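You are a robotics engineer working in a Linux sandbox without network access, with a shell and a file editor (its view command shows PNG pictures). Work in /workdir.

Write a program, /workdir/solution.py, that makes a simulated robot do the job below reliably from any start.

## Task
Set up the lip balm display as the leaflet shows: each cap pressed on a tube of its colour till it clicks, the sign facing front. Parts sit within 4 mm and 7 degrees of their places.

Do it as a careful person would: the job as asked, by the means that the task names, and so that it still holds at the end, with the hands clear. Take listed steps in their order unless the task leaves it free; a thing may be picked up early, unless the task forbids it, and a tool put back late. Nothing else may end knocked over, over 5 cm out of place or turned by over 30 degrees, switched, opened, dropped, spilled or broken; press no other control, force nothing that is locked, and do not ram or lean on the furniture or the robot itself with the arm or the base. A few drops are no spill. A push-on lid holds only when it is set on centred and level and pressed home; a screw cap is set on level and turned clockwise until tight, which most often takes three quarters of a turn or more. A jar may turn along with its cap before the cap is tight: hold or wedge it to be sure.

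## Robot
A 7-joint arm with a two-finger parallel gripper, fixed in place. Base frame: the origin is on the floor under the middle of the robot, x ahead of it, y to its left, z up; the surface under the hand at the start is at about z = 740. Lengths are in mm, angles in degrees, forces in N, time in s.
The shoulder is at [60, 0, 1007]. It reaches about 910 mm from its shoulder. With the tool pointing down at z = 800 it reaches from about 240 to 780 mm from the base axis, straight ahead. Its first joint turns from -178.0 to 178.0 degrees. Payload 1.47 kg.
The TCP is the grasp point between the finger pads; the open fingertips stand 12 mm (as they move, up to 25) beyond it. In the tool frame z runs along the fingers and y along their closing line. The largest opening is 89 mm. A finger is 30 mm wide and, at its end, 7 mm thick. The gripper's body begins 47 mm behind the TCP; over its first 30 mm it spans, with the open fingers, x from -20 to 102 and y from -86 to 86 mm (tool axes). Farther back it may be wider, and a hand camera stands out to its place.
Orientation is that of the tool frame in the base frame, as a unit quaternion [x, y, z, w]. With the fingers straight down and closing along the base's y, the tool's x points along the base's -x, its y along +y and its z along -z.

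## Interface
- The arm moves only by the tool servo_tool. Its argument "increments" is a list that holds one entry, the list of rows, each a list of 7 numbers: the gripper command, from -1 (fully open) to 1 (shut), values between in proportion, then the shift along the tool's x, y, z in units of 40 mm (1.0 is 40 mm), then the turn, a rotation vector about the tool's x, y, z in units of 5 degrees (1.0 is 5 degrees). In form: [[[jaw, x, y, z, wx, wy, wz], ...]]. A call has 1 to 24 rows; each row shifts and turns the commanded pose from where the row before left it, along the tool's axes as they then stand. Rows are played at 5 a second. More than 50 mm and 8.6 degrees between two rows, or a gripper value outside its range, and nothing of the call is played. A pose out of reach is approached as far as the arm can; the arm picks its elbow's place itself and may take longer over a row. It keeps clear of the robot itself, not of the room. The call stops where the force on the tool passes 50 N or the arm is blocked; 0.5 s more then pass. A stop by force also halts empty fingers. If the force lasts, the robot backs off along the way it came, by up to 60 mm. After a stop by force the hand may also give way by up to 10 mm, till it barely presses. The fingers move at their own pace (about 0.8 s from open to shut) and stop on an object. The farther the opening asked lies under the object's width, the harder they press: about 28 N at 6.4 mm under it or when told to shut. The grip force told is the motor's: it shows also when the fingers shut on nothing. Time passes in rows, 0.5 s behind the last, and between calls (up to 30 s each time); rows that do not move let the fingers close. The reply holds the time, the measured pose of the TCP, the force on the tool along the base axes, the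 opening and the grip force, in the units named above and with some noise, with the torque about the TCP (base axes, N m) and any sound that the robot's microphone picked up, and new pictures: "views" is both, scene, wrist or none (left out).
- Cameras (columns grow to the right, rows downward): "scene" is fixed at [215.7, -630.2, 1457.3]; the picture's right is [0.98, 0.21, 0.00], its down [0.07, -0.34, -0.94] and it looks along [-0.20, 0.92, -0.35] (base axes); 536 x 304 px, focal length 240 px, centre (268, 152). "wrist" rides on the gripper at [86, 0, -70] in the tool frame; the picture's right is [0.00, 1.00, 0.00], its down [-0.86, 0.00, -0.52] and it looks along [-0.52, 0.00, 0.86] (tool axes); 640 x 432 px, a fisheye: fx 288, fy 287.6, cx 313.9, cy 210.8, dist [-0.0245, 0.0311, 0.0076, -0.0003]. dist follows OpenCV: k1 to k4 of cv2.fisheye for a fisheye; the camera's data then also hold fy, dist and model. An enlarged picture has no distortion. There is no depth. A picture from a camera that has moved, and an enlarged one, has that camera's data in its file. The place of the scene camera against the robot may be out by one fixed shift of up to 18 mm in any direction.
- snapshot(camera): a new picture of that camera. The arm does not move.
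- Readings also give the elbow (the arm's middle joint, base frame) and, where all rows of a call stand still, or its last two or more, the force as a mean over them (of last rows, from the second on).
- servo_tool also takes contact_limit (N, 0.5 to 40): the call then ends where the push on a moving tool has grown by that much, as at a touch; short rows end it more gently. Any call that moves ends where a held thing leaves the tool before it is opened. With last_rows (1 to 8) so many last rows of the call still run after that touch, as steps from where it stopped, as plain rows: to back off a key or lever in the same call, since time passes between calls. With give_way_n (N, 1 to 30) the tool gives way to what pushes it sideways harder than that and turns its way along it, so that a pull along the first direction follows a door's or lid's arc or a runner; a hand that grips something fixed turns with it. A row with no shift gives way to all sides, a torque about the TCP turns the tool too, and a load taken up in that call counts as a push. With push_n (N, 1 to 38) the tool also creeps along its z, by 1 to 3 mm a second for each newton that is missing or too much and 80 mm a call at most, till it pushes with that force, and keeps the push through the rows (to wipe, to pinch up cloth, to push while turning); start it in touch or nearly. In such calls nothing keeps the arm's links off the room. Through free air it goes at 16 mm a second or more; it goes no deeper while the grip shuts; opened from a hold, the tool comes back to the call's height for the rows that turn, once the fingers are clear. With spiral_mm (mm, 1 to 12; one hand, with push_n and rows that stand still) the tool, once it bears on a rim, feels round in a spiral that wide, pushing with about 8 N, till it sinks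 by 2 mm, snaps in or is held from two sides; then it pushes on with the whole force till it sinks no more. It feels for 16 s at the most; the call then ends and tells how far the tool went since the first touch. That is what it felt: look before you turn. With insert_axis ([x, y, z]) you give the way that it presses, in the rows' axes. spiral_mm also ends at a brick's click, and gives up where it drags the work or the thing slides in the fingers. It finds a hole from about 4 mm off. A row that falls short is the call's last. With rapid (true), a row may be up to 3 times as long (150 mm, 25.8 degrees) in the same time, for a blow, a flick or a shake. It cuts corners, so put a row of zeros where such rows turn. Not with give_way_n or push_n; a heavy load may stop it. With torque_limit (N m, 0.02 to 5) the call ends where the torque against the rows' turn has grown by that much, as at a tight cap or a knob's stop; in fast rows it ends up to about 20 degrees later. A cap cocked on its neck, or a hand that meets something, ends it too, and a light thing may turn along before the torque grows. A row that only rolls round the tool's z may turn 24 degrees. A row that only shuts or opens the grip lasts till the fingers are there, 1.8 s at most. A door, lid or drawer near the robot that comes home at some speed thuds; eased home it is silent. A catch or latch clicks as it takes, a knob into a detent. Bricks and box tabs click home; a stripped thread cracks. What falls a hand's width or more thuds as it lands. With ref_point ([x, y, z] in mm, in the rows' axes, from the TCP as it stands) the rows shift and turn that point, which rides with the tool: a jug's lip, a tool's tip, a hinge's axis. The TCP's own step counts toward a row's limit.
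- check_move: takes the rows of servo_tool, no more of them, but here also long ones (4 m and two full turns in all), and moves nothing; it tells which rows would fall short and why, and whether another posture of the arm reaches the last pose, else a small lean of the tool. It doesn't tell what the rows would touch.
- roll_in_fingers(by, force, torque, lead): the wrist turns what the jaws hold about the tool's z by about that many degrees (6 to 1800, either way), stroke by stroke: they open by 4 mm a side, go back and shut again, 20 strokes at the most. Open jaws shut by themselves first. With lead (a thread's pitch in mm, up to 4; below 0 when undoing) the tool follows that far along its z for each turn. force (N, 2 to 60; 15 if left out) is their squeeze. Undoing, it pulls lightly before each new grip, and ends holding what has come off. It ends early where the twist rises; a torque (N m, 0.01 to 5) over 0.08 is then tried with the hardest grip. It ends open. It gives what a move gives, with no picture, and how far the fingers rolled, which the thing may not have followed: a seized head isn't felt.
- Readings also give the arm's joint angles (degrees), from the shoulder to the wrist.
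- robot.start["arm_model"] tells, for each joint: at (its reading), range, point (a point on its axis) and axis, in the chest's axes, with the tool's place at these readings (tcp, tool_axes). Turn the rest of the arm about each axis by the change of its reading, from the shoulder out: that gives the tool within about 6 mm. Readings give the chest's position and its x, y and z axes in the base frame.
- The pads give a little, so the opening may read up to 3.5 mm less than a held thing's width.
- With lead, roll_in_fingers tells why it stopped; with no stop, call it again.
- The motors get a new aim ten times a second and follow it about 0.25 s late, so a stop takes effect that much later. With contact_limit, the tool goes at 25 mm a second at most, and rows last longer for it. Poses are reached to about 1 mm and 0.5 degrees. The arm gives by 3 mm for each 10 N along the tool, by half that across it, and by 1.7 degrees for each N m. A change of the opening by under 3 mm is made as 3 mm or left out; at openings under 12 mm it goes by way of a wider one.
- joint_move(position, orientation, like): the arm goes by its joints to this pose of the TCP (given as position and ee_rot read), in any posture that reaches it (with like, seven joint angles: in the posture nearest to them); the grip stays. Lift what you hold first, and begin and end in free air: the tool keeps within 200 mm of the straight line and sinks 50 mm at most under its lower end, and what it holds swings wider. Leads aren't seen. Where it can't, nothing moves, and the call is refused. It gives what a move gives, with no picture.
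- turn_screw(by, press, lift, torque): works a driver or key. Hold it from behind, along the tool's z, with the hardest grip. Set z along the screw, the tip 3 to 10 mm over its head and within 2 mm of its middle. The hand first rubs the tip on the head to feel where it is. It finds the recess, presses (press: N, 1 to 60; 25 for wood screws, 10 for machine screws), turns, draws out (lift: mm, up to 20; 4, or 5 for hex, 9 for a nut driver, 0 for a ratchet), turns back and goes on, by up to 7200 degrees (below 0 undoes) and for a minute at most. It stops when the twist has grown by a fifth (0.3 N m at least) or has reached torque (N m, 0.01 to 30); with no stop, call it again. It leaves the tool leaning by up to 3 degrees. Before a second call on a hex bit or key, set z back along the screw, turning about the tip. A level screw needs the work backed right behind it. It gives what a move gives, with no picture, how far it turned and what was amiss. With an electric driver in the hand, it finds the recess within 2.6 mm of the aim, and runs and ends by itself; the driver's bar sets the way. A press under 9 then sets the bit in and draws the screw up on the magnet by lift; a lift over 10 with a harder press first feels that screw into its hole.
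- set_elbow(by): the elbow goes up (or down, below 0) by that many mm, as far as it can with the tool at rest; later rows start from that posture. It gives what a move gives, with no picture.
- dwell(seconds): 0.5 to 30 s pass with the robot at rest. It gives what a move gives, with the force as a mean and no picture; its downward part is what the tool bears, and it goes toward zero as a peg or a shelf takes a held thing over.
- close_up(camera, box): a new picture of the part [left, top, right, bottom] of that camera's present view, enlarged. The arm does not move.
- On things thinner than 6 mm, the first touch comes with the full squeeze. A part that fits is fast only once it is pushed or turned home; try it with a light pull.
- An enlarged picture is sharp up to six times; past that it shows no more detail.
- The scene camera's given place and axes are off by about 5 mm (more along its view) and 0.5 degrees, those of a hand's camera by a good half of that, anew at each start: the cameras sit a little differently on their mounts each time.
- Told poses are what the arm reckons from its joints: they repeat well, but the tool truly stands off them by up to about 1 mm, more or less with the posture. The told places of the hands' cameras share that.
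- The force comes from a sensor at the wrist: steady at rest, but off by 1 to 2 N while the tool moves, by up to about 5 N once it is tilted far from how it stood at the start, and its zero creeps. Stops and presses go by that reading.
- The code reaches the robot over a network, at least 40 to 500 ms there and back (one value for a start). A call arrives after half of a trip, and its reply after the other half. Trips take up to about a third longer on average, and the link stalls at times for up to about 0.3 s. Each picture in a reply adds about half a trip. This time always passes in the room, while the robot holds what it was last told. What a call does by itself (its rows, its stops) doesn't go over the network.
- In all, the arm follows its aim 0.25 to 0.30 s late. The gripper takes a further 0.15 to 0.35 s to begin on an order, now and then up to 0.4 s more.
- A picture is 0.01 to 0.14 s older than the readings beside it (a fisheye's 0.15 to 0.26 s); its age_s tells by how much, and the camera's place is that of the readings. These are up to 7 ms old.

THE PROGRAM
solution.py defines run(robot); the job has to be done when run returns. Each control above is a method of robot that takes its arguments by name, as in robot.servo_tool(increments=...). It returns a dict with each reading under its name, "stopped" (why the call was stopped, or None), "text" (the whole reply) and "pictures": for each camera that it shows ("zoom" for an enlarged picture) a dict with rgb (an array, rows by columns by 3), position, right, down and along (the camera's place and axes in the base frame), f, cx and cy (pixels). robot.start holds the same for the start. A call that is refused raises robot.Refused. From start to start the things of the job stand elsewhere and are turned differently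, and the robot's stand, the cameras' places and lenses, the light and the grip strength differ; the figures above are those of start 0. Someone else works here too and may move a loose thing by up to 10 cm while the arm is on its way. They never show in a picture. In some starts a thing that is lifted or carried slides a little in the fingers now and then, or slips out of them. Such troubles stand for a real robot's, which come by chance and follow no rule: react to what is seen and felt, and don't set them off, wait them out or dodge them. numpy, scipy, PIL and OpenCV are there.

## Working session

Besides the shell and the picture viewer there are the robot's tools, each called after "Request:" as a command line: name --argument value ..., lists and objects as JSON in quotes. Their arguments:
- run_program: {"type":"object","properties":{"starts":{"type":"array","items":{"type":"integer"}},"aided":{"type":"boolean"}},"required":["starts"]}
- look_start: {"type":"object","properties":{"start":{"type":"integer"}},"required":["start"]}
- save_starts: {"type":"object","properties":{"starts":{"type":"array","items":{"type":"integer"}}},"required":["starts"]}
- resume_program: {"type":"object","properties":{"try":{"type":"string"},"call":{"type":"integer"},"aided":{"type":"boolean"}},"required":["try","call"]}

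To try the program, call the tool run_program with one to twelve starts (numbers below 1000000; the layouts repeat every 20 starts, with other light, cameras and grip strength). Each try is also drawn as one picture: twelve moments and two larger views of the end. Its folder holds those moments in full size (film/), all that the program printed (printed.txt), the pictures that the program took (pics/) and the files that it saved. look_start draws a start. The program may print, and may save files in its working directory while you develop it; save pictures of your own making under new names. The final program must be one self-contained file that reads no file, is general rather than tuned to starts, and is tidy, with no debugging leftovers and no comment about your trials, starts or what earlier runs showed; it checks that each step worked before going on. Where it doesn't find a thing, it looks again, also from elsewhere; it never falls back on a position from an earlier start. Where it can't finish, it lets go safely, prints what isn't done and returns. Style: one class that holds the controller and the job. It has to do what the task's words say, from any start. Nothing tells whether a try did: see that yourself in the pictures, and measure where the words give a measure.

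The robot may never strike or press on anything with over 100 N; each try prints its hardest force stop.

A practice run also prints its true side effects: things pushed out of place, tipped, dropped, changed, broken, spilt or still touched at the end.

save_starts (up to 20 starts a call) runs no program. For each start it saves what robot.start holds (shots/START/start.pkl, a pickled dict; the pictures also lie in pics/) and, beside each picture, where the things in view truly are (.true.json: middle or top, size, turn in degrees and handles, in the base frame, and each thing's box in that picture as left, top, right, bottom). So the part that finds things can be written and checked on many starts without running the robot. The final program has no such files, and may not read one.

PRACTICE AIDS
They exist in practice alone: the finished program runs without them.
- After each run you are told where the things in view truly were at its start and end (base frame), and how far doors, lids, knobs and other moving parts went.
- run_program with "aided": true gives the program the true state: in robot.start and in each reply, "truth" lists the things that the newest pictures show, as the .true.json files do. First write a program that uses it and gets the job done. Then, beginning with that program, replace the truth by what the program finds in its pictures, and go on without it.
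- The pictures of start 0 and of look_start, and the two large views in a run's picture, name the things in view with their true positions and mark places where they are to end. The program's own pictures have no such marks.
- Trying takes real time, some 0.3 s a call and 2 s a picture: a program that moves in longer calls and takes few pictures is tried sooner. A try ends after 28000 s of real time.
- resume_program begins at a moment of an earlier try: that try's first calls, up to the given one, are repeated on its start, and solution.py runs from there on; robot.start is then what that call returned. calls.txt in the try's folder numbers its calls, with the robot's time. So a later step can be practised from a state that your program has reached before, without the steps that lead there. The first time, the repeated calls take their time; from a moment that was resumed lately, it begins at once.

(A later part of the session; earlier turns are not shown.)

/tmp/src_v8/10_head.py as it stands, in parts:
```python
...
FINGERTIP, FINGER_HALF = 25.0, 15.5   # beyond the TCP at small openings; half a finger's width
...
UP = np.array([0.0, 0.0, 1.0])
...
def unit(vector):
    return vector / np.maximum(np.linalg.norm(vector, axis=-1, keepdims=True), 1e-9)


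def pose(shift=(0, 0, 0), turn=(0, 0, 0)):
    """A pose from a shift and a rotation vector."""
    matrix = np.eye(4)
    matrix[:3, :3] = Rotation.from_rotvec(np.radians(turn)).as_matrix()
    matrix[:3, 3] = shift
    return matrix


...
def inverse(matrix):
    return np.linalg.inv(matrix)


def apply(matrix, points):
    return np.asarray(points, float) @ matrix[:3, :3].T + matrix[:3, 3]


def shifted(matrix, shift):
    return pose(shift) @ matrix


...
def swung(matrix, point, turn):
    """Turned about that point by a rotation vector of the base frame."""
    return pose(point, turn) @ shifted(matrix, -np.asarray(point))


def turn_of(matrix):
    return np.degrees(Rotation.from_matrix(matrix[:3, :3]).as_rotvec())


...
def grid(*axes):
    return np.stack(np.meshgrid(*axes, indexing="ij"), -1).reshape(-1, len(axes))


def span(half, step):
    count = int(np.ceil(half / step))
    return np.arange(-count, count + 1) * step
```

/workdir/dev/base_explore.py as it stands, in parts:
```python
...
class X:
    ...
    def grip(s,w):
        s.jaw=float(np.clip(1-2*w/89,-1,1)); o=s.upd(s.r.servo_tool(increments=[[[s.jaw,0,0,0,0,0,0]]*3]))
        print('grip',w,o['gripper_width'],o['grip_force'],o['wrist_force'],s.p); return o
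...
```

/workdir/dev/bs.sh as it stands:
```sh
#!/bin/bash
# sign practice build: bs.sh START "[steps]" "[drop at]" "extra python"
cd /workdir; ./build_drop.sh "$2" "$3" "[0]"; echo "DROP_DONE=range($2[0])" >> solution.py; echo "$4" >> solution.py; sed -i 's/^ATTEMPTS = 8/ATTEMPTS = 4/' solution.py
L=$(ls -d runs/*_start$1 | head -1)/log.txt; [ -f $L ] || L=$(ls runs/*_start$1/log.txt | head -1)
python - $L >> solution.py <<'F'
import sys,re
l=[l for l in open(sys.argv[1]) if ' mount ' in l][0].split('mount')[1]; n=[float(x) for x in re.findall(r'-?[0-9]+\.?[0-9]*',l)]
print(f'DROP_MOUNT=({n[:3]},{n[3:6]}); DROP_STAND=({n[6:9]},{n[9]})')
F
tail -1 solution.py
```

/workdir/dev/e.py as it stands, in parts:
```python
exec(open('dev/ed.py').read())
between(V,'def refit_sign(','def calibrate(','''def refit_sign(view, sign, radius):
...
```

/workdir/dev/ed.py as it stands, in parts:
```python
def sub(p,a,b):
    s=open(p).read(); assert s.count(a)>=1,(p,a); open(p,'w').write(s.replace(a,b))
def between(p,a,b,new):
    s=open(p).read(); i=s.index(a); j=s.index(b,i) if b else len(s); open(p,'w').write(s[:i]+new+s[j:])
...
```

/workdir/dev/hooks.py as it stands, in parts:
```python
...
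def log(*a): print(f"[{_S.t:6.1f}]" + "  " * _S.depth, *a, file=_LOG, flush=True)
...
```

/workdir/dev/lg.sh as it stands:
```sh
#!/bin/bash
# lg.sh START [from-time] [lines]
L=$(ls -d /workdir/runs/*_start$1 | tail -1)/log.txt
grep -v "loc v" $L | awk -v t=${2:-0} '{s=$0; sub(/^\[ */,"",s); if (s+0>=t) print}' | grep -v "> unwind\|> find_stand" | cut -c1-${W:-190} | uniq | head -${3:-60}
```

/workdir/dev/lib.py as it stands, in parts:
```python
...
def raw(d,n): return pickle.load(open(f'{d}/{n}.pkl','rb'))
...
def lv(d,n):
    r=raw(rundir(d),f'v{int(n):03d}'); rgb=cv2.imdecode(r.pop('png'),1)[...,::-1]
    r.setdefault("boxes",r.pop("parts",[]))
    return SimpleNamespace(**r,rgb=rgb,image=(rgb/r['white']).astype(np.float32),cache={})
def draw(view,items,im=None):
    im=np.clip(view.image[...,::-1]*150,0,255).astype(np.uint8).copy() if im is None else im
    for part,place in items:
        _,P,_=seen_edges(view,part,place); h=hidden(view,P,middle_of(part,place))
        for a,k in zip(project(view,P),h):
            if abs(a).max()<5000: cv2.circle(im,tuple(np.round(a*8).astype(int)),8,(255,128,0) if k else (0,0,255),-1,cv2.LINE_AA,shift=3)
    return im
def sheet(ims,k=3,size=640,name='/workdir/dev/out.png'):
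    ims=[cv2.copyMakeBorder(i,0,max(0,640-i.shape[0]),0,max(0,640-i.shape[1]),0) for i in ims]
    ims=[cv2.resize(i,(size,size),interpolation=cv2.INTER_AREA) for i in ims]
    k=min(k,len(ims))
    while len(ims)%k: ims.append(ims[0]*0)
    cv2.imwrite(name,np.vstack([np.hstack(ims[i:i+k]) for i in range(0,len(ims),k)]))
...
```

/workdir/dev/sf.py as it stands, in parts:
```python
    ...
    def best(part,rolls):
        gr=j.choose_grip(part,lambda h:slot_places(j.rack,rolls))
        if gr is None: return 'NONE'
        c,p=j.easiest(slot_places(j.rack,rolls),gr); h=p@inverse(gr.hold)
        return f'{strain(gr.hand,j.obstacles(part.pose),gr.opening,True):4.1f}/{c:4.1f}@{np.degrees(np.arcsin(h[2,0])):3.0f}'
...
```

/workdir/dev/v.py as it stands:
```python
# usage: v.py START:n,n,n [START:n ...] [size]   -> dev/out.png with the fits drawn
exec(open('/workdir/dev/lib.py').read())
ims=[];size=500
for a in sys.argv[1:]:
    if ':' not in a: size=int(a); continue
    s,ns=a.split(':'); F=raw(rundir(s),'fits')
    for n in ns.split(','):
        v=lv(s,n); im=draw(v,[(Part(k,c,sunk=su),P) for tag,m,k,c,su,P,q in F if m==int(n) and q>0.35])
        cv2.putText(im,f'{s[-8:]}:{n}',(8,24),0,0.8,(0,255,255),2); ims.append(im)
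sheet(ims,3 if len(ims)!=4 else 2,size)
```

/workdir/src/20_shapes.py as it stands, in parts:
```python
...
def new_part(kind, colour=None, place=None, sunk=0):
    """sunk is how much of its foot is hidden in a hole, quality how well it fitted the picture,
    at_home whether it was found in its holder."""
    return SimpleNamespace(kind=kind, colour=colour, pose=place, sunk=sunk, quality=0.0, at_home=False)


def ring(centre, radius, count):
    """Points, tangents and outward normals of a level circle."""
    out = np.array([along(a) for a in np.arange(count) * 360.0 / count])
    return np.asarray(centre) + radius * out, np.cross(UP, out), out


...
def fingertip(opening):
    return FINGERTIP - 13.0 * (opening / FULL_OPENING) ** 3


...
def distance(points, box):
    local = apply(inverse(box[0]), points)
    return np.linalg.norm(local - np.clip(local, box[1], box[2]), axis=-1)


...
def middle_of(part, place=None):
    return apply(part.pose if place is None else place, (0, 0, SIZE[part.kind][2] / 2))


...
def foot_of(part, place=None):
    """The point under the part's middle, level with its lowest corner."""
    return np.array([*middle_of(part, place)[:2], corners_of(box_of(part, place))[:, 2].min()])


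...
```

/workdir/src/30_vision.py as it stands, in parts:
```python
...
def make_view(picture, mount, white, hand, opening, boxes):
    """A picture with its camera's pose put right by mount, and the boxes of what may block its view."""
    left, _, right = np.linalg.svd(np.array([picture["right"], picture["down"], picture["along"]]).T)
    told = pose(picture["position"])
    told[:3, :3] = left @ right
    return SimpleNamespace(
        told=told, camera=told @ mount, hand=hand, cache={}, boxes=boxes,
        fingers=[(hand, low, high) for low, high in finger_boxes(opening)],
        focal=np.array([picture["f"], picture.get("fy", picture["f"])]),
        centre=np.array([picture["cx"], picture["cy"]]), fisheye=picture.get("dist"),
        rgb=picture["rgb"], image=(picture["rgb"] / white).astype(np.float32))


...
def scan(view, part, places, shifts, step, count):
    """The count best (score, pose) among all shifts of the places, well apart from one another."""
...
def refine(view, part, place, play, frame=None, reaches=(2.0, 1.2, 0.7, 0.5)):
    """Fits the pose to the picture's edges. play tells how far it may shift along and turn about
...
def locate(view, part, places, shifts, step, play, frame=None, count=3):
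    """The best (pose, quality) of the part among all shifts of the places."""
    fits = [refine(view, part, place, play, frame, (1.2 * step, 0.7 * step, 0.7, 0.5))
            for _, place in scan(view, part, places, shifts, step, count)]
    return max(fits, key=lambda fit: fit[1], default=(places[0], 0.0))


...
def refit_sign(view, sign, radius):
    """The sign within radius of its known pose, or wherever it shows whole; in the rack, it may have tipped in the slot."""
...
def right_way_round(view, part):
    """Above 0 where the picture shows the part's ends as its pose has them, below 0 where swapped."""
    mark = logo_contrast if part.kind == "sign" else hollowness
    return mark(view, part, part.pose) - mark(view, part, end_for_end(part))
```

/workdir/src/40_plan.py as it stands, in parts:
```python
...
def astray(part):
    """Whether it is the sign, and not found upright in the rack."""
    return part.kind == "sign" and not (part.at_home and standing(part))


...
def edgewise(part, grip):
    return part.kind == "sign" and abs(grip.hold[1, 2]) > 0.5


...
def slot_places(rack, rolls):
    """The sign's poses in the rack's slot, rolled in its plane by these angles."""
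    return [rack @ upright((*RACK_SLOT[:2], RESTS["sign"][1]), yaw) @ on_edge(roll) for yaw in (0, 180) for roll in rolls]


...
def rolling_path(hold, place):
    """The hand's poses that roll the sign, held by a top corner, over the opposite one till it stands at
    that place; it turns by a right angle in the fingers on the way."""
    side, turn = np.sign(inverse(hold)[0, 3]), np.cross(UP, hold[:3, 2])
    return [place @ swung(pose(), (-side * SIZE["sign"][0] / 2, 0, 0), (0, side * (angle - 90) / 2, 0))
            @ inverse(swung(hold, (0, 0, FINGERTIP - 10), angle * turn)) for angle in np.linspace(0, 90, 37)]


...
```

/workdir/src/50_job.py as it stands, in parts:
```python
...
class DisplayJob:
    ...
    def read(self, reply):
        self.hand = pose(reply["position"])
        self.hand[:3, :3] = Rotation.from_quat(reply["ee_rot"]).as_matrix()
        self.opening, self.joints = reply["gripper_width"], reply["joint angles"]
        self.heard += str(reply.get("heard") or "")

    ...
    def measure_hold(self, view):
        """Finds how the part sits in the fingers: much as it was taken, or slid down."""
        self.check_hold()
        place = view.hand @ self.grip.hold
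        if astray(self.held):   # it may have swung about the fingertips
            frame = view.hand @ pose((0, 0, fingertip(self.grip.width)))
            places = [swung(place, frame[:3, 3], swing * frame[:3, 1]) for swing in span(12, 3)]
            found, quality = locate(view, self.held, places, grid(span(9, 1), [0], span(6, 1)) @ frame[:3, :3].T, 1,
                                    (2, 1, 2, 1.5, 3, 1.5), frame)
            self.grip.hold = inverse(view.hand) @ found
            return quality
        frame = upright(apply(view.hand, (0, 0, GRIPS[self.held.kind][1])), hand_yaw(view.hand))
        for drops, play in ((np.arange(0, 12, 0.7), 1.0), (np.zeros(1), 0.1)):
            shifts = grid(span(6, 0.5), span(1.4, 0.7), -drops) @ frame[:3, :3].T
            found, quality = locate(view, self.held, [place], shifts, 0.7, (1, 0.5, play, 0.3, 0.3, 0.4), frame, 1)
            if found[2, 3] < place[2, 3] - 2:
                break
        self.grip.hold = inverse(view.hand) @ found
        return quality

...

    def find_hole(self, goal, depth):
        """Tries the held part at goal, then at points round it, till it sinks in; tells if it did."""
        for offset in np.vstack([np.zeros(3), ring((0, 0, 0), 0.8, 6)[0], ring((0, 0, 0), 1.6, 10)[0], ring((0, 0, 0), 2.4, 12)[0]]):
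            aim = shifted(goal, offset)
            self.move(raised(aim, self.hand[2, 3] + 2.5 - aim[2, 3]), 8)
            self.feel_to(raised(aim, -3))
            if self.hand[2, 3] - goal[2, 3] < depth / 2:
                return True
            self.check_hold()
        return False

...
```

Request:
resume_program --try "056_start132" --call 336 --aided true

```text
start 132: the program ran to its end; ended at 908 s after 173 calls; force stops 0; side effects: none; picture: runs/063_start132/film.png
truly, at the start (base frame, mm): display stand middle [400.0, 279.0, 766.0], turned -173.0 degrees; mint lip balm middle [304.0, 463.0, 776.0], turned -116.0 degrees; rose lip balm middle [237.0, 474.0, 776.0], turned -91.0 degrees; honey lip balm middle [320.0, 529.0, 776.0], turned -66.0 degrees; mint lip balm middle [263.0, 436.0, 776.0], turned -41.0 degrees; rose lip balm middle [346.0, 491.0, 776.0], turned -16.0 degrees; honey lip balm middle [279.0, 502.0, 776.0], turned 9.0 degrees; sign post middle [593.0, 340.0, 806.0], turned -50.0 degrees; sign post middle [632.0, 294.0, 806.0], turned -140.0 degrees; display sign middle [640.0, 340.0, 781.0], turned -50.0 degrees; balm cap middle [583.0, 141.0, 757.0], turned 127.0 degrees; balm cap middle [556.0, 178.0, 757.0], turned 127.0 degrees; balm cap middle [516.0, 148.0, 757.0], turned 127.0 degrees; balm cap middle [503.0, 81.0, 757.0], turned 127.0 degrees; pale rail middle [127.0, 573.0, 747.0], turned -40.0 degrees; pouring block middle [292.0, 482.0, 750.0], turned -56.0 degrees
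truly, at the end (base frame, mm): display stand middle [400.0, 279.0, 766.0], turned -173.0 degrees; mint lip balm middle [440.0, 329.0, 781.0], turned -80.0 degrees; rose lip balm middle [400.0, 278.0, 803.0], turned -133.0 degrees; honey lip balm middle [350.0, 319.0, 781.0], turned -40.0 degrees; mint lip balm middle [445.0, 283.0, 803.0], turned -125.0 degrees; rose lip balm middle [395.0, 324.0, 781.0], turned -12.0 degrees; honey lip balm middle [356.0, 272.0, 803.0], turned -93.0 degrees; sign post middle [473.0, 238.0, 824.0], turned -173.0 degrees; sign post middle [338.0, 222.0, 824.0], turned 7.0 degrees; display sign middle [406.0, 230.0, 875.0], turned -173.0 degrees; balm cap middle [445.0, 283.0, 830.0], turned 157.0 degrees; balm cap middle [395.0, 324.0, 808.0], turned -151.0 degrees; balm cap middle [350.0, 319.0, 808.0], turned -149.0 degrees; balm cap middle [440.0, 329.0, 808.0], turned -153.0 degrees; balm cap middle [400.0, 278.0, 830.0], turned 124.0 degrees; balm cap middle [356.0, 272.0, 830.0], turned 144.0 degrees
sign: dropped on purpose
```

```bash
cd /workdir && dev/lg.sh 132 630 140 | grep -v "opening" | cut -c1-170
```

```text
[ 666.7] > do_step sign  call 53
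[ 666.7]   > pick sign  call 53
[ 693.1]     call 63 {'contact_limit': 5.0} p [639.3, 337.9, 818.1] F [-0.4, 0.6, -0.8] w 38.0 q [  6  69  -5  62 -97] |  | 
[ 696.8]   > set_in sign call 65
[ 702.1]     DROPPED sign [471.1 276.3 906.7] yaw -138.5 lean 0.1
[ 702.1]     !! dropped on purpose
[ 702.1]   !! dropped on purpose
[ 702.1] > get_clear call 68
[ 706.9] > do_step sign  call 72
[ 713.7]   > inspect sign call 75
[ 713.7]   > take_stock call 76
[ 722.2]     sheet v60 sign  [517.  274.4 748.3] yaw -100.6 lean 79.3 q 0.91 err [0.6 0.5 2.8] tilt 80 yaw -101.0
[ 722.2]     sheet v61 sign  [516.8 274.4 747.9] yaw -100.6 lean 79.5 q 0.91 err [0.5 0.5 2.3] tilt 80 yaw -101.0
[ 722.2]   > stand_sign_up sign call 91
[ 722.2]     > pick sign   call 91
[ 722.2]       grip [556. 318. 782.] roll -46 pitch 22*-1 open 78.0 cost 8.25 strain 2.0
[ 730.1]       sheet v62 sign  [515.5 273.7 745.7] yaw -100.6 lean 79.2 q 0.98 err [-0.7 -0.1  0.3] tilt 80 yaw -101.0
[ 730.1]       hollowness (right way round) v62 0.7
[ 730.1]       grip [555. 318. 778.] roll -46 pitch 24*-1 open 78.0 cost 8.25 strain 4.5
[ 744.6]       call 98 {'contact_limit': 3} p [555.2, 318.1, 780.8] F [-0.7, 0.8, -0.1] w 78.3 q [ 16  84 -35  68 -18] |  | 
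[ 747.4]       call 99 {'contact_limit': 3} p [557.0, 318.5, 771.5] F [-0.6, 1.1, -0.4] w 78.3 q [ 16  84 -35  67 -17] |  | 
[ 750.1]     > set_in_rack  call 101
[ 752.1]       > flip_wrist  call 102
[ 766.8]       hold v64 sign  [631.9 378.5 846.1] yaw 144.9 lean 90.8 q 0.93 err [ 0.5 -0.2  0.6] tilt 91 yaw 141.0
[ 766.8]          hold [-41.91 -35.    40.05] -> [-40.93 -35.17  39.06] turn [ 0.4  -0.28  0.61]
[ 766.8]       > find_hole   call 110
[ 774.3]         call 112 {'contact_limit': 5.0} p [623.4, 326.6, 866.0] F [-1.3, 1.0, 1.2] w 69.9 q [ 17 124 -15 -46  -7] | row 20: touch | 
[ 774.3]       > release call 112
[ 778.0]   > stand_sign_up sign call 114
[ 778.0]     > free_spots call 114
[ 792.4]     > pick sign  call 121
[ 792.4]       grip [651. 322. 882.] roll 79 pitch 0*-1 open 38.0 cost 1.5 strain 0.4
[ 795.8]       hollowness (right way round) v67 0.92
[ 795.8]       grip [648. 320. 882.] roll 79 pitch 2*-1 open 38.0 cost 1.5 strain 0.5
[ 804.7]       call 128 {'contact_limit': 5.0} p [647.1, 319.8, 881.5] F [-0.7, 0.7, 0.1] w 38.0 q [ 22  68 -16  68  87] |  | 
[ 808.5]     > roll_upright  call 130
[ 822.2]       call 134 {'contact_limit': 2} p [229.6, 348.7, 873.7] F [-1.6, 1.2, 1.2] w 2.7 q [ 70 151 -43  38 117] | row 16: touch | 
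[ 827.6]       call 135 {'contact_limit': 25} p [178.1, 349.6, 841.9] F [-2.8, 0.2, 5.8] w 3.1 q [ 45 151 -10  34  85] |  | 
[ 830.7]       call 136 {'contact_limit': 25} p [165.9, 349.1, 814.3] F [-0.8, 0.4, 3.1] w 2.7 q [ 39 150   5  33  70] |  | 
[ 833.4]       call 137 {'contact_limit': 10} p [165.1, 349.9, 809.3] F [-0.9, 0.4, 0.9] w 2.7 q [ 39 150   4  32  71] | row 11: touch | 
[ 835.0]     > set_in_rack  call 138
[ 849.3]       hold v69 sign  [646.8 358.8 770.4] yaw -50.1 lean 2.9 q 0.89 err [-0.7 -1.1 -7.7] tilt 0 yaw -50.0
[ 849.3]          hold [53.99  0.28 69.73] -> [44.65  2.07 77.13] turn [-0.87 -2.67  0.07]
[ 849.3]       > find_hole   call 145
[ 855.8]         call 147 {'contact_limit': 5.0} p [607.5, 375.6, 826.7] F [-0.6, 0.6, -0.3] w 2.7 q [-17  74  11  60  80] | row 15: touch | 
[ 858.5]         call 149 {'contact_limit': 5.0} p [608.2, 376.0, 825.2] F [-0.3, 0.6, -0.4] w 2.7 q [-17  74  11  59  80] | row 6: touch | 
[ 858.5]       > release call 149
[ 862.0]   > pick sign  call 151
[ 865.7]     hollowness (right way round) v70 1.18
[ 879.5]     call 160 {'contact_limit': 5.0} p [638.9, 337.4, 818.2] F [-0.7, 0.7, 0.2] w 38.0 q [ 13  69 -11  62 -93] |  | 
[ 883.1]   > set_in sign call 162
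[ 889.2]     hold v72 sign  [405.5 251.5 908.8] yaw -173.5 lean 0.5 q 0.98 err [ 0.8 -0.5 -0.2] tilt 1 yaw -173.0
[ 889.2]        hold [ 0.08 -0.   72.1 ] -> [ 1.76  0.59 72.08] turn [0.01 0.06 0.14]
[ 889.2]     > find_hole   call 165
[ 896.4]       call 167 {'contact_limit': 5.0} p [404.3, 230.5, 935.1] F [-0.1, 0.6, -0.4] w 2.7 q [  6 132   1  57  26] |  | 
[ 900.0]       call 168 {'contact_limit': 5.0} p [404.9, 230.8, 912.1] F [-0.3, 0.7, 0.3] w 2.7 q [  6 134   1  53  27] | row 15: touch | 
[ 900.0]     > release call 168
[ 906.8]   > inspect sign call 171
[ 906.8] > withdraw  call 172
[ 908.2] end cpu 74
```

```bash
cd /workdir && python dev/v.py 132:69,72 900
```

```text
(no output)
```

View /workdir/dev/out.png

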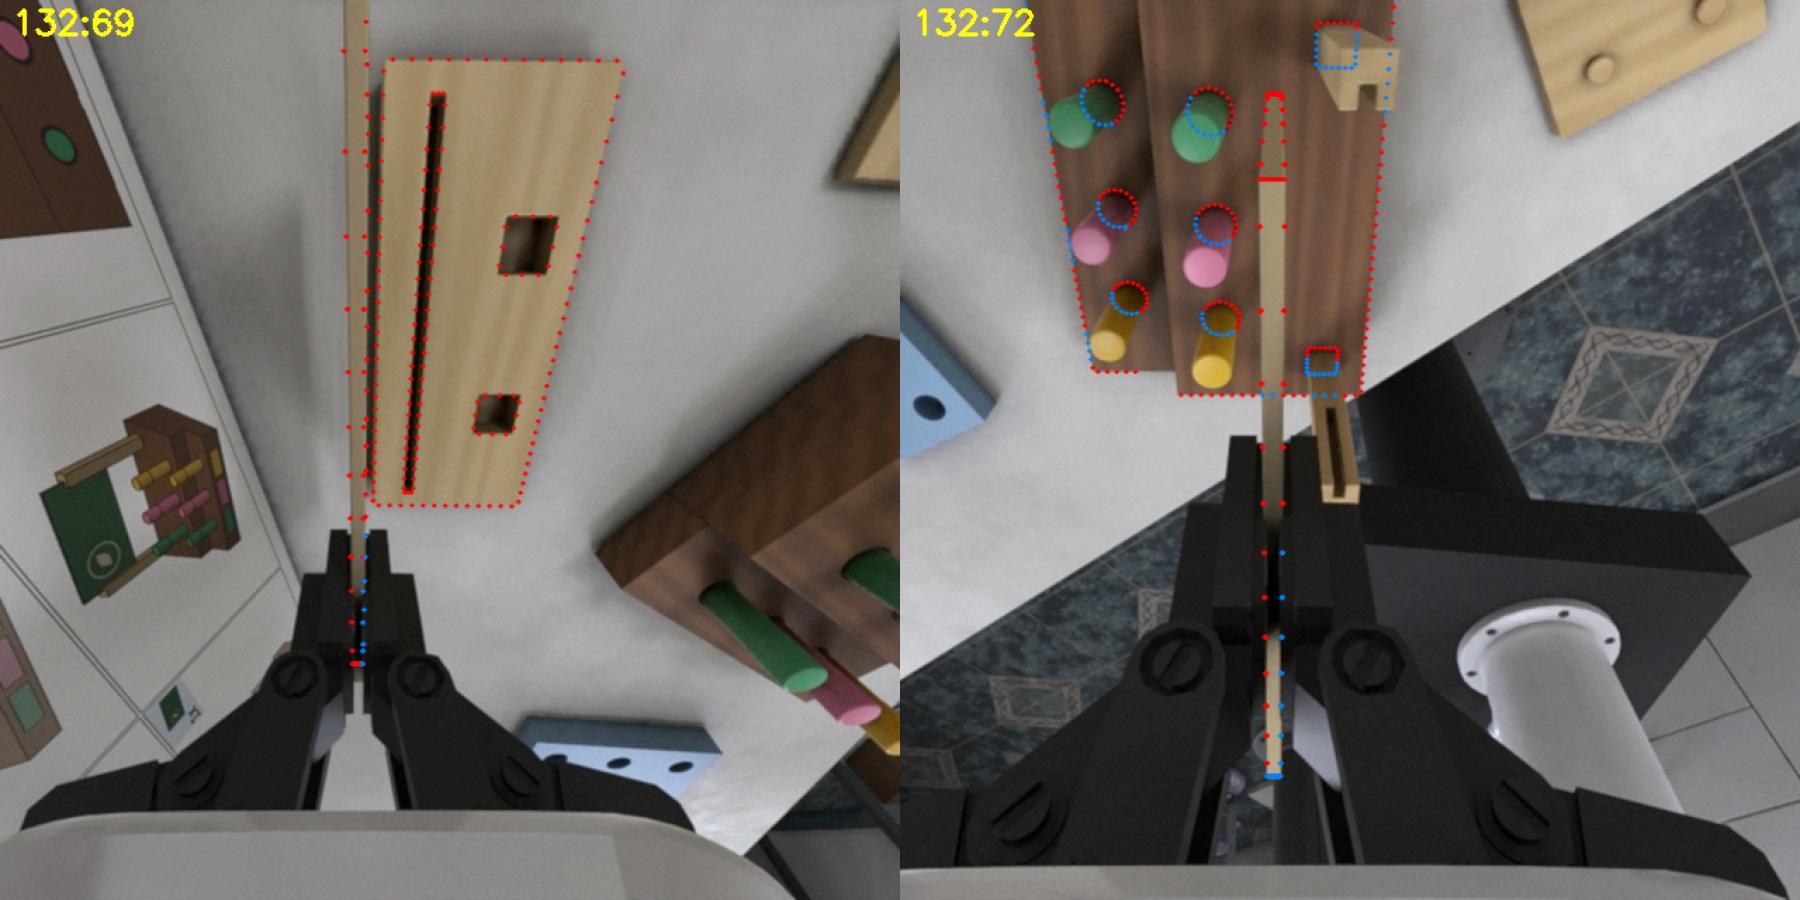

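```bash
cd /workdir && python - <<'E'
exec(open('dev/ed.py').read())
between(J,"        if astray(self.held):   # it may have swung","            self.grip.hold = inverse(view.hand) @ found\n            return quality",
'''        if astray(self.held):   # held by its edges it may have swung; by its faces, it shows only edge-on
            frame, free = view.hand @ pose((0, 0, fingertip(self.grip.width))), edgewise(self.held, self.grip)
            places = [swung(place, frame[:3, 3], swing * frame[:3, 1]) for swing in span(12 * free, 3)]
            shifts = grid(span(9 * free, 1), span(1, 1), span(6 * free, 1)) @ frame[:3, :3].T
            play = (2, 1, 2, 1.5, 3, 1.5) if free else (0.01, 1, 0.01, 0.3, 0.01, 0.5)
            found, quality = locate(view, self.held, places, shifts, 1, play, frame)
''')
between(J,"    def find_hole(self","            aim = shifted(goal, offset)",
'''    def find_hole(self, goal, depth):
        """Tries the held part at goal, then at points round it, till it sinks in; tells if it did. A sign that
        is held by a corner is tried along the slot, so that it bears only under the fingers."""
        offsets = np.vstack([np.zeros(3), ring((0, 0, 0), 0.8, 6)[0], ring((0, 0, 0), 1.6, 10)[0], ring((0, 0, 0), 2.4, 12)[0]])
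        lever = (goal @ self.grip.hold - goal)[:3, 3] * (1, 1, 0)
        if astray(self.held) and not edgewise(self.held, self.grip) and np.linalg.norm(lever) > 36:
            offsets = np.outer(np.arange(-6, 10, 2.5), unit(lever))
        for offset in offsets:
''')
sub(P,'''    that place; it turns by a right angle in the fingers on the way."""''','''    that place; on the way it turns by a right angle in the fingers, and creeps deeper into them."""''')
sub(P,'''            @ inverse(swung(hold, (0, 0, FINGERTIP - 10), angle * turn)) for angle in np.linspace(0, 90, 37)]''',
'''            @ pose((side * angle / 10, 0, 0)) @ inverse(swung(hold, (0, 0, FINGERTIP - 10), angle * turn))
            for angle in np.linspace(0, 90, 37)]''')
E
grep -n "def rolling_path" -A10 src/40_plan.py
```

```text
186:def rolling_path(hold, place):
187-    """The hand's poses that roll the sign, held by a top corner, over the opposite one till it stands at
188-    that place; on the way it turns by a right angle in the fingers, and creeps deeper into them."""
189-    side, turn = np.sign(inverse(hold)[0, 3]), np.cross(UP, hold[:3, 2])
190-    return [place @ swung(pose(), (-side * SIZE["sign"][0] / 2, 0, 0), (0, side * (angle - 90) / 2, 0))
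191-            @ pose((side * angle / 10, 0, 0)) @ inverse(swung(hold, (0, 0, FINGERTIP - 10), angle * turn))
192-            for angle in np.linspace(0, 90, 37)]
193-
194-
195-def righted_places(part, hold, spot):
196-    """The poses in which the part, held so, can be left to stand at this spot of the table. To keep the hand
```

```bash
cd /workdir && sed -i 's|@ pose((side \* angle / 10, 0, 0))|@ pose((-side * angle / 10, 0, 0))|' src/40_plan.py && dev/bs.sh 132 "[14]" "[14]" "DROP_FRACTION=0.3"
```

```text
2002 solution.py
DROP_MOUNT=([1.01, -0.24, 1.51],[-0.18, 0.02, 0.03]); DROP_STAND=([400.3, 278.7, 740.0],-173.5)
```

Request:
resume_program --try "056_start132" --call 336 --aided true

```text
start 132: the program ran to its end; ended at 1045 s after 252 calls; force stops 0; side effects: none; picture: runs/064_start132/film.png
truly, at the start (base frame, mm): display stand middle [400.0, 279.0, 766.0], turned -173.0 degrees; mint lip balm middle [304.0, 463.0, 776.0], turned -116.0 degrees; rose lip balm middle [237.0, 474.0, 776.0], turned -91.0 degrees; honey lip balm middle [320.0, 529.0, 776.0], turned -66.0 degrees; mint lip balm middle [263.0, 436.0, 776.0], turned -41.0 degrees; rose lip balm middle [346.0, 491.0, 776.0], turned -16.0 degrees; honey lip balm middle [279.0, 502.0, 776.0], turned 9.0 degrees; sign post middle [593.0, 340.0, 806.0], turned -50.0 degrees; sign post middle [632.0, 294.0, 806.0], turned -140.0 degrees; display sign middle [640.0, 340.0, 781.0], turned -50.0 degrees; balm cap middle [583.0, 141.0, 757.0], turned 127.0 degrees; balm cap middle [556.0, 178.0, 757.0], turned 127.0 degrees; balm cap middle [516.0, 148.0, 757.0], turned 127.0 degrees; balm cap middle [503.0, 81.0, 757.0], turned 127.0 degrees; pale rail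 middle [127.0, 573.0, 747.0], turned -40.0 degrees; pouring block middle [292.0, 482.0, 750.0], turned -56.0 degrees
truly, at the end (base frame, mm): display stand middle [400.0, 279.0, 766.0], turned -173.0 degrees; mint lip balm middle [440.0, 329.0, 781.0], turned -80.0 degrees; rose lip balm middle [400.0, 278.0, 803.0], turned -133.0 degrees; honey lip balm middle [350.0, 319.0, 781.0], turned -40.0 degrees; mint lip balm middle [445.0, 283.0, 803.0], turned -125.0 degrees; rose lip balm middle [395.0, 324.0, 781.0], turned -12.0 degrees; honey lip balm middle [356.0, 272.0, 803.0], turned -93.0 degrees; sign post middle [473.0, 237.0, 824.0], turned -173.0 degrees; sign post middle [338.0, 222.0, 824.0], turned 7.0 degrees; display sign middle [638.0, 352.0, 787.0], turned -54.0 degrees; balm cap middle [445.0, 283.0, 830.0], turned 157.0 degrees; balm cap middle [395.0, 324.0, 808.0], turned -151.0 degrees; balm cap middle [350.0, 319.0, 808.0], turned -149.0 degrees; balm cap middle [440.0, 329.0, 808.0], turned -153.0 degrees; balm cap middle [400.0, 278.0, 830.0], turned 124.0 degrees; balm cap middle [356.0, 272.0, 830.0], turned 144.0 degrees
sign: dropped on purpose
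sign: the sign is not where it was
sign: the sign is not where it was
sign: the sign is not where it was
FAILED sign
```

```bash
cd /workdir && cat > dev/dl.sh <<'E'
#!/bin/bash
# log after the drop
L=$(ls -d /workdir/runs/*_start$1 | tail -1)/log.txt
awk '/DROPPED/{f=1} f' $L | grep -v "loc v\|opening\|> unwind\|> find_stand\|> get_clear\|> inspect\|> find_hole\|> release\|dropped on purpose" | sed 's/{.contact_limit.: \([0-9.]*\)}/L\1/; s/ w [0-9.]* q \[[^]]*\]//; s/^\[ *\([0-9]*\)\.[0-9]\] */\1 /' | cut -c1-${W:-150} | uniq | head -${2:-70}
E
chmod +x dev/dl.sh; dev/dl.sh 132
```

```text
636 DROPPED sign [527.2 296.2 891.8] yaw -108.8 lean 0.2
642 > do_step sign  call 26
648 > take_stock call 30
656 sheet v20 sign  [501.7 279.9 741.5] yaw 107.7 lean 90.0 q 0.81 err [ 0.  -0.4  0.5] tilt 90 yaw -72.0
665 sheet v28 sign  [502.3 280.4 741.5] yaw 107.5 lean 90.0 q 0.99 err [ 0.7 -0.1  0.5] tilt 90 yaw -72.0
665 > stand_sign_up sign call 52
665 > pick sign   call 52
676 hollowness (right way round) v29 0.0
676 > slide_sign sign  call 56
688 grip [480. 501. 764.] roll -57 pitch 25*-1 open 78.0 cost 8.25 strain 2.9
701 call 65 L3 p [535.2, 291.2, 767.8] F [-0.5, 0.8, 0.2] | row 18: touch | 
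707 call 66 {'push_n': 4} p [517.7, 359.9, 767.5] F [-0.7, -0.6, 3.0] |  | 
712 call 67 {'push_n': 4} p [500.6, 426.1, 767.2] F [-0.6, -1.7, 4.6] |  | 
714 call 68 {'push_n': 4} p [494.9, 449.6, 767.3] F [-0.6, -1.0, 4.9] |  | 
716 > stand_sign_up sign call 69
716 > pick sign   call 69
716 grip [480. 501. 764.] roll -57 pitch 25*-1 open 78.0 cost 8.25 strain 2.9
720 !! the sign is not where it was
728 > do_step sign  call 76
734 > take_stock call 80
795 sheet v69 sign  [536.3 424.1 746.8] yaw -73.5 lean 88.7 q 0.96 err [-4.2 -0.8  6.6] tilt 90 yaw -74.0
795 sheet v70 sign  [540.8 423.7 741.5] yaw -73.8 lean 90.0 q 0.98 err [ 0.2 -1.   0.5] tilt 90 yaw -74.0
795 sheet v71 sign  [469.6 403.8 741.5] yaw 106.6 lean 90.0 q 0.89 err [-3.8 -1.2  0.5] tilt 90 yaw -74.0
808 sheet v80 sign  [540.7 425.5 741.5] yaw -73.4 lean 90.0 q 0.90 err [0.1 0.5 0.5] tilt 90 yaw -74.0
808 > stand_sign_up sign call 137
808 > pick sign   call 137
808 grip [492. 466. 764.] roll -59 pitch 25*-1 open 78.0 cost 8.25 strain 1.5
816 sheet v83 sign  [473.6 404.7 741.5] yaw 106.2 lean 90.0 q 0.95 err [ 0.2 -0.5  0.5] tilt 90 yaw -74.0
816 hollowness (right way round) v83 0.0
816 grip [492. 465. 764.] roll -59 pitch 25*-1 open 78.0 cost 8.25 strain 1.5
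829 call 144 L3 p [492.1, 465.5, 761.2] F [-0.1, 0.8, 0.8] | row 22: touch | 
833 > set_in_rack  call 147
835 > flip_wrist  call 148
850 hold v85 sign  [678.7 325.  845.5] yaw 25.8 lean 90.2 q 0.94 err [ 0.  -0.3  0.4] tilt 90 yaw 25.0
850 hold [-38.79  35.    42.89] -> [-37.79  36.    42.51] turn [-0.1   0.6  -0.33]
857 call 158 L5.0 p [624.2, 326.7, 865.2] F [-0.7, 0.9, 3.7] |  | 
861 > stand_sign_up sign call 160
861 > free_spots call 160
875 > pick sign  call 167
875 grip [630. 356. 882.] roll 87 pitch 0*1 open 38.0 cost 1.5 strain 0.5
879 hollowness (right way round) v88 0.0
879 grip [642. 350. 882.] roll 86 pitch 1*1 open 38.0 cost 1.5 strain 0.5
885 !! the sign is not where it was
894 > do_step sign  call 176
901 > take_stock call 180
943 > stand_sign_up sign call 209
943 > free_spots call 209
952 > pick sign  call 213
952 grip [625. 351. 882.] roll -93 pitch 3*-1 open 38.0 cost 1.5 strain 0.7
959 hollowness (right way round) v117 0.0
959 grip [641. 348. 882.] roll -94 pitch 1*-1 open 38.0 cost 1.5 strain 0.6
970 call 222 L5.0 p [640.7, 352.3, 882.0] F [-0.1, 0.7, -0.1] |  | 
973 > roll_upright  call 224
989 call 228 L2 p [229.9, 348.6, 870.4] F [-0.4, 0.3, 0.6] | row 20: touch | 
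994 call 229 L25 p [183.3, 350.6, 842.0] F [-4.3, 0.1, 7.3] |  | 
997 call 230 L25 p [174.1, 350.1, 815.3] F [-2.0, 0.7, 4.0] |  | 
1000 call 231 L10 p [174.8, 350.4, 803.7] F [-1.4, 0.6, 3.5] |  | 
1002 > set_in_rack  call 232
1016 hold v119 sign  [659.3 352.  777.2] yaw -54.6 lean 0.2 q 0.71 err [ 3.5 -6.  -3.8] tilt 3 yaw -54.0
1016 hold [44.97  0.4  64.15] -> [44.98  1.33 64.15] turn [ 0.    0.   -0.18]
1023 call 241 L5.0 p [616.1, 383.7, 815.4] F [-0.6, 0.8, 0.5] | row 19: touch | 
1027 > pick sign  call 243
1030 hollowness (right way round) v120 -0.19
1041 !! the sign is not where it was
1041 > withdraw  call 250
1045 end cpu 113
```

```bash
cd /workdir && grep -n "v3[23] \|v8[89] \|v11[789] \|v12[01] " runs/064_start132/log.txt | cut -c1-170; python dev/v.py 132:32,88,89,117,119,120 560
```

```text
49:[ 720.3]       loc v32 sign  [468.6 422.8 741.6] yaw 106.5 lean 90.1 q 0.44 err [-4.8 17.8  0.6] tilt 90 yaw -74.0
57:[ 730.0]     loc v33 stand  [400.2 279.3 738.8] yaw -173.5 lean 0.0 q 0.82 err [ 0.2  0.3 -1.2] tilt 0 yaw -173.0
121:[ 879.8]       loc v88 sign  [672.9 304.  812.1] yaw -143.5 lean 90.0 q 0.62 err [12.7 -5.4  0.1] tilt 90 yaw 35.0
122:[ 879.8]       hollowness (right way round) v88 0.0
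124:[ 885.5]       loc v89 sign  [675.5 300.9 812. ] yaw -151.2 lean 89.9 q 0.42 err [15.3 -8.5  0.1] tilt 90 yaw 35.0
158:[ 959.5]       loc v117 sign  [671.9 301.9 811.6] yaw -143.5 lean 90.0 q 0.70 err [11.7 -7.5 -0.4] tilt 90 yaw 35.0
159:[ 959.5]       hollowness (right way round) v117 0.0
161:[ 965.2]       loc v118 sign  [670.2 308.7 810.2] yaw 149.5 lean 87.7 q 0.58 err [ 9.9 -0.9 -0.4] tilt 90 yaw 35.0
173:[1016.5]       hold v119 sign  [659.3 352.  777.2] yaw -54.6 lean 0.2 q 0.71 err [ 3.5 -6.  -3.8] tilt 3 yaw -54.0
175:[1016.5]       loc v119 empty rack wood [630.2 330.1 740. ] yaw -54.2 lean 0.0 q 0.65 
180:[1030.7]     loc v120 sign  [650.5 357.9 746. ] yaw -57.2 lean 8.0 q 0.79 err [ 8.6  3.  -6.3] tilt 6 yaw -54.0
181:[1030.7]     loc v120 sign  [626.1 365.7 811.4] yaw 29.4 lean 90.2 q 0.30 
182:[1030.7]     hollowness (right way round) v120 -0.19
183:[1041.7]     loc v121 sign  [646.  355.6 746. ] yaw -53.4 lean 8.8 q 0.57 err [ 3.8  0.3 -6.4] tilt 6 yaw -54.0
184:[1041.7]     loc v121 sign  [625.7 384.5 811.8] yaw -149.6 lean 89.7 q 0.59 err [ 3.7  1.4 25. ] tilt 6 yaw -54.0
```

View /workdir/dev/out.png

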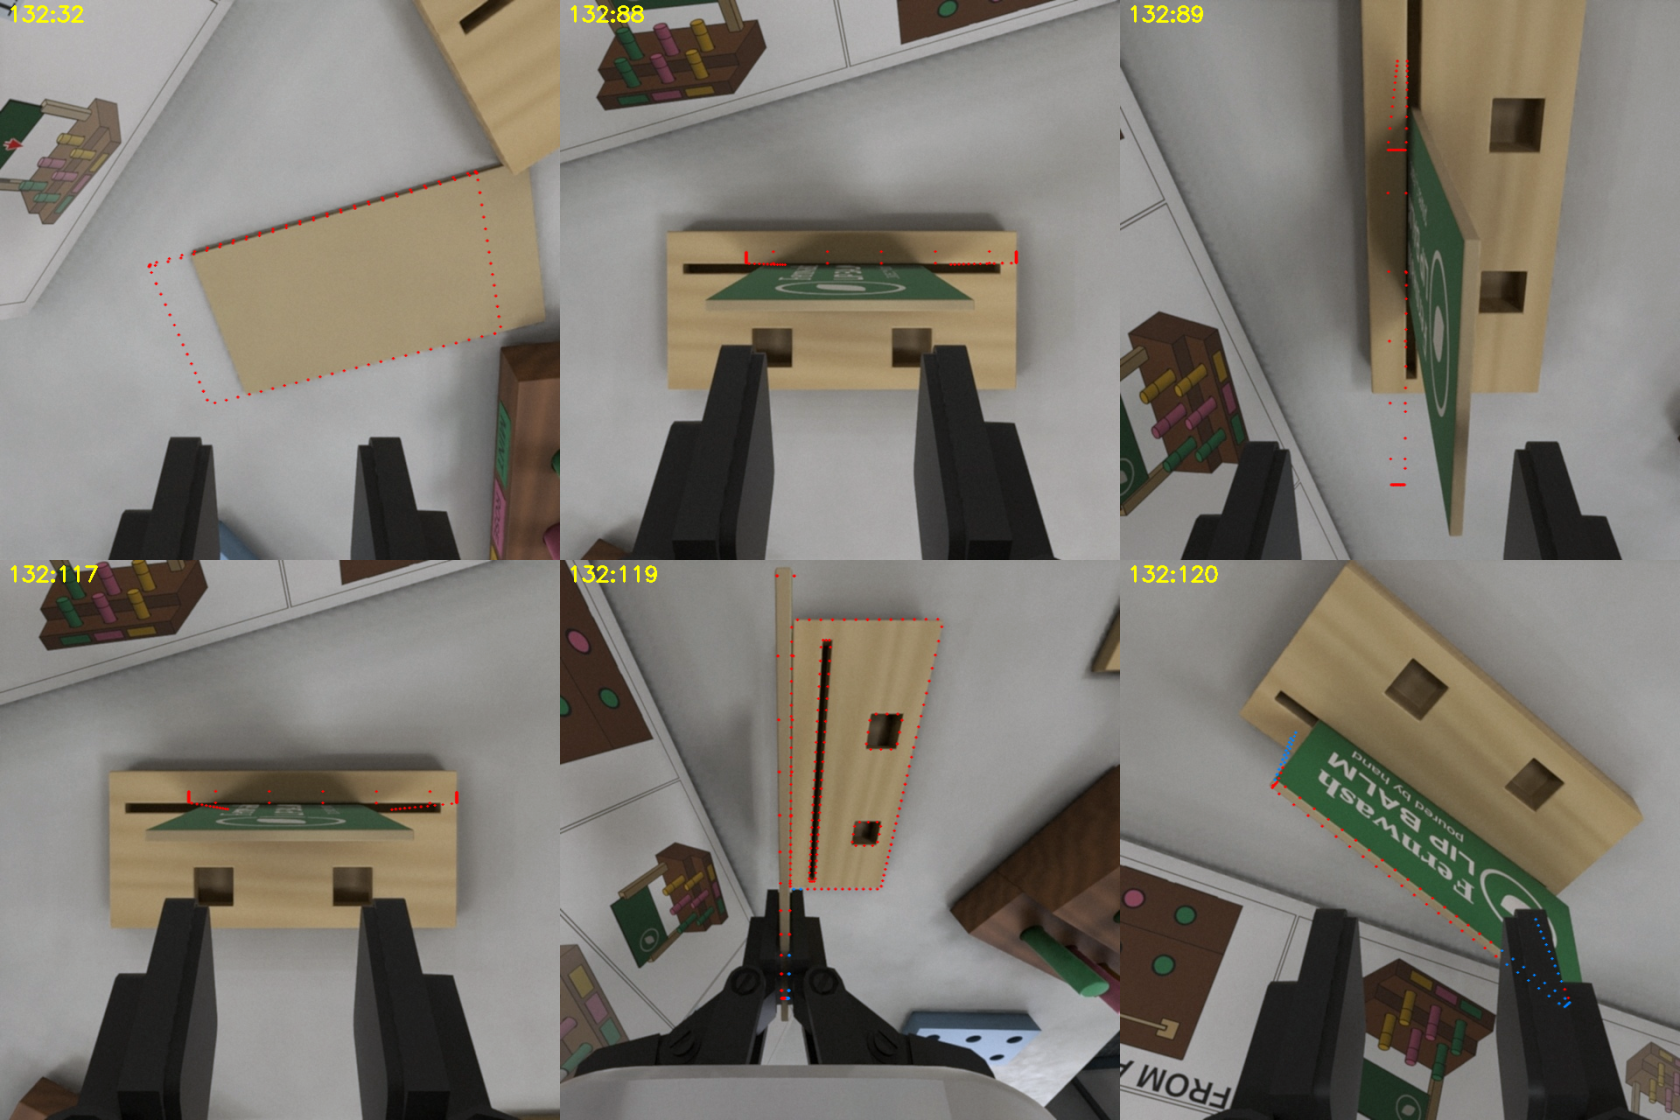

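```bash
cd /workdir && cat > dev/t6.py <<'E'
exec(open('/workdir/dev/lib.py').read())
R='runs/064_start132'; F=raw(R,'fits')
held=[P for tag,m,k,c,su,P,q in F if m==85 and tag=='hold'][0]
rack=[P for tag,m,k,c,su,P,q in F if m==85 and k=='empty rack'][0]
seat=min(slot_places(rack,range(0,360,90)),key=lambda o:np.linalg.norm(turn_of(inverse(held)@o)))
ims=[]
for n in (88,89,117,118):
    v=lv(R,n); s=new_part('sign',None,seat,13); s.at_home=True
    T=[t for t in v.truth if 'display sign' in t['name']][0]
    t=time.time(); f=refit_sign(v,s,24)
    print(n,'eye',apply(inverse(seat),v.camera[:3,3]),'q',round(f.quality,2),'err',middle_of(f)-T['centre'],'rwr',right_way_round(v,f),round(time.time()-t,1))
    ims.append(draw(v,[(f,f.pose)]))
sheet(ims,4,480)
E
python dev/t6.py
```

```text
88 eye [-249.59   -5.95   33.26] q 0.68 err [12.49 -5.41 -0.01] rwr 0.0 0.3
89 eye [-177.09   -5.2   -40.89] q 0.68 err [-10.56  -7.08  -0.11] rwr 0.0 0.3
117 eye [-248.49   -0.09   31.91] q 0.55 err [ -5.4  -15.53  -1.82] rwr 0.0 0.3
118 eye [-174.77   -5.69  129.05] q 0.66 err [ 1.33 -6.29 -0.05] rwr 0.014160156 0.3
```

```bash
cd /workdir && cat >> dev/t6.py <<'E'
ims=[]
for n in (88,89,117,118):
    v=lv(R,n); s=new_part('sign',None,seat,13); v.boxes=[b for b in v.boxes if distance(middle_of(s),b)>4]
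    hinge=np.cross(UP,seat[:3,1]); best=[]
    for lean in span(8,1):
        P=swung(seat,foot_of(s),lean*hinge)
        sc=scan(v,s,[P],grid(span(3,1.5),span(3,1.5),[0]),1.5,1)
        if sc:
            P2,q=refine(v,s,sc[0][1],(3,3,.01,1.5,1.5,3),pose(foot_of(s)),(1.8,1,.7,.5)); best.append((round(q,2),round(sc[0][0],2),lean,P2))
    print(n,[b[:3] for b in best]); ims.append(draw(v,[(s,max(best,key=lambda b:b[0])[3])]))
    print([ (round(a,2),(middle_of(s,P)-middle_of(s)).round(1)) for a,P in scan(v,s,[swung(seat,foot_of(s),l*hinge) for l in span(8,2)],grid(span(24,1.5),span(24,1.5),[0]),1.5,3)])
sheet(ims,4,480)
E
python dev/t6.py | sed 's/np.float64//g; s/np.int64//g;s/np.float32//g'
```

```text
88 eye [-249.59   -5.95   33.26] q 0.68 err [12.49 -5.41 -0.01] rwr 0.0 0.3
89 eye [-177.09   -5.2   -40.89] q 0.68 err [-10.56  -7.08  -0.11] rwr 0.0 0.3
117 eye [-248.49   -0.09   31.91] q 0.55 err [ -5.4  -15.53  -1.82] rwr 0.0 0.3
118 eye [-174.77   -5.69  129.05] q 0.66 err [ 1.33 -6.29 -0.05] rwr 0.014160156 0.3
88 [((0.29), (0.28), (-8)), (0.43, (0.39), (-7)), (0.42, (0.2), (-6)), (0.25, (0.31), (-5)), (0.28, (0.43), (-4)), (0.28, (0.55), (-3)), (0.47, (0.57), (-2)), (0.47, (0.17), (-1)), (0.27, (0.4), (0)), (0.28, (0.44), (1)), ((0.19), (0.49), (2)), (0.25, (0.51), (3)), ((0.27), (0.51), (4)), ((0.59), (0.59), (5)), ((0.32), (0.4), (6)), ((0.18), (0.29), (7)), ((0.17), (0.23), (8))]
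[((0.81), array([ 9.4, -6.2, -0. ])), ((0.81), array([-18.,   0.,   0.])), ((0.76), array([ -6., -18.,   0.]))]
89 [((0.11), (0.24), (-8)), ((0.22), (0.28), (-7)), (0.31, (0.28), (-6)), ((0.23), (0.27), (-5)), (0.3, (0.26), (-4)), (0.31, (0.31), (-3)), (0.38, (0.34), (-2)), ((0.37), (0.27), (-1)), ((0.21), (0.31), (0)), ((0.25), (0.33), (1)), ((0.14), (0.37), (2)), ((0.18), (0.38), (3)), ((0.28), (0.35), (4)), ((0.5), (0.52), (5)), ((0.14), (0.56), (6)), ((0.15), (0.44), (7)), ((0.16), (0.36), (8))]
[((0.63), array([-1.1, -1. , -0.4])), ((0.62), array([-7.1,  2. , -0.4])), ((0.6), array([-12.4,  -8. ,  -0.4]))]
117 [((0.25), (0.2), (-8)), ((0.32), (0.28), (-7)), (0.37, (0.37), (-6)), (0.45, (0.21), (-5)), ((0.24), (0.28), (-4)), (0.18, (0.39), (-3)), (0.2, (0.53), (-2)), (0.5, (0.57), (-1)), (0.45, (0.13), (0)), (0.3, (0.42), (1)), ((0.28), (0.45), (2)), ((0.34), (0.46), (3)), ((0.35), (0.51), (4)), ((0.38), (0.31), (5)), ((0.17), (0.4), (6)), ((0.17), (0.28), (7)), ((0.18), (0.22), (8))]
[((0.89), array([ -7.5, -21. ,   0. ])), ((0.86), array([-22.5,  -3. ,   0. ])), ((0.78), array([ -8.6, -21.2,  -0. ]))]
118 [(0.42, (0.54), (-8)), (0.45, (0.57), (-7)), (0.46, (0.54), (-6)), ((0.6), (0.57), (-5)), ((0.59), (0.6), (-4)), (0.63, (0.7), (-3)), (0.7, (0.77), (-2)), (0.65, (0.71), (-1)), ((0.37), (0.57), (0)), (0.75, (0.67), (1)), (0.69, (0.76), (2)), (0.9, (0.79), (3)), (0.7, (0.84), (4)), (0.62, (0.94), (5)), (0.38, (0.57), (6)), (0.42, (0.47), (7)), ((0.18), (0.33), (8))]
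[((0.93), array([-2.3, -7.2, -0.2])), ((0.85), array([-4.9, -8.8, -0. ])), ((0.85), array([ -6. , -10.5,   0. ]))]
```

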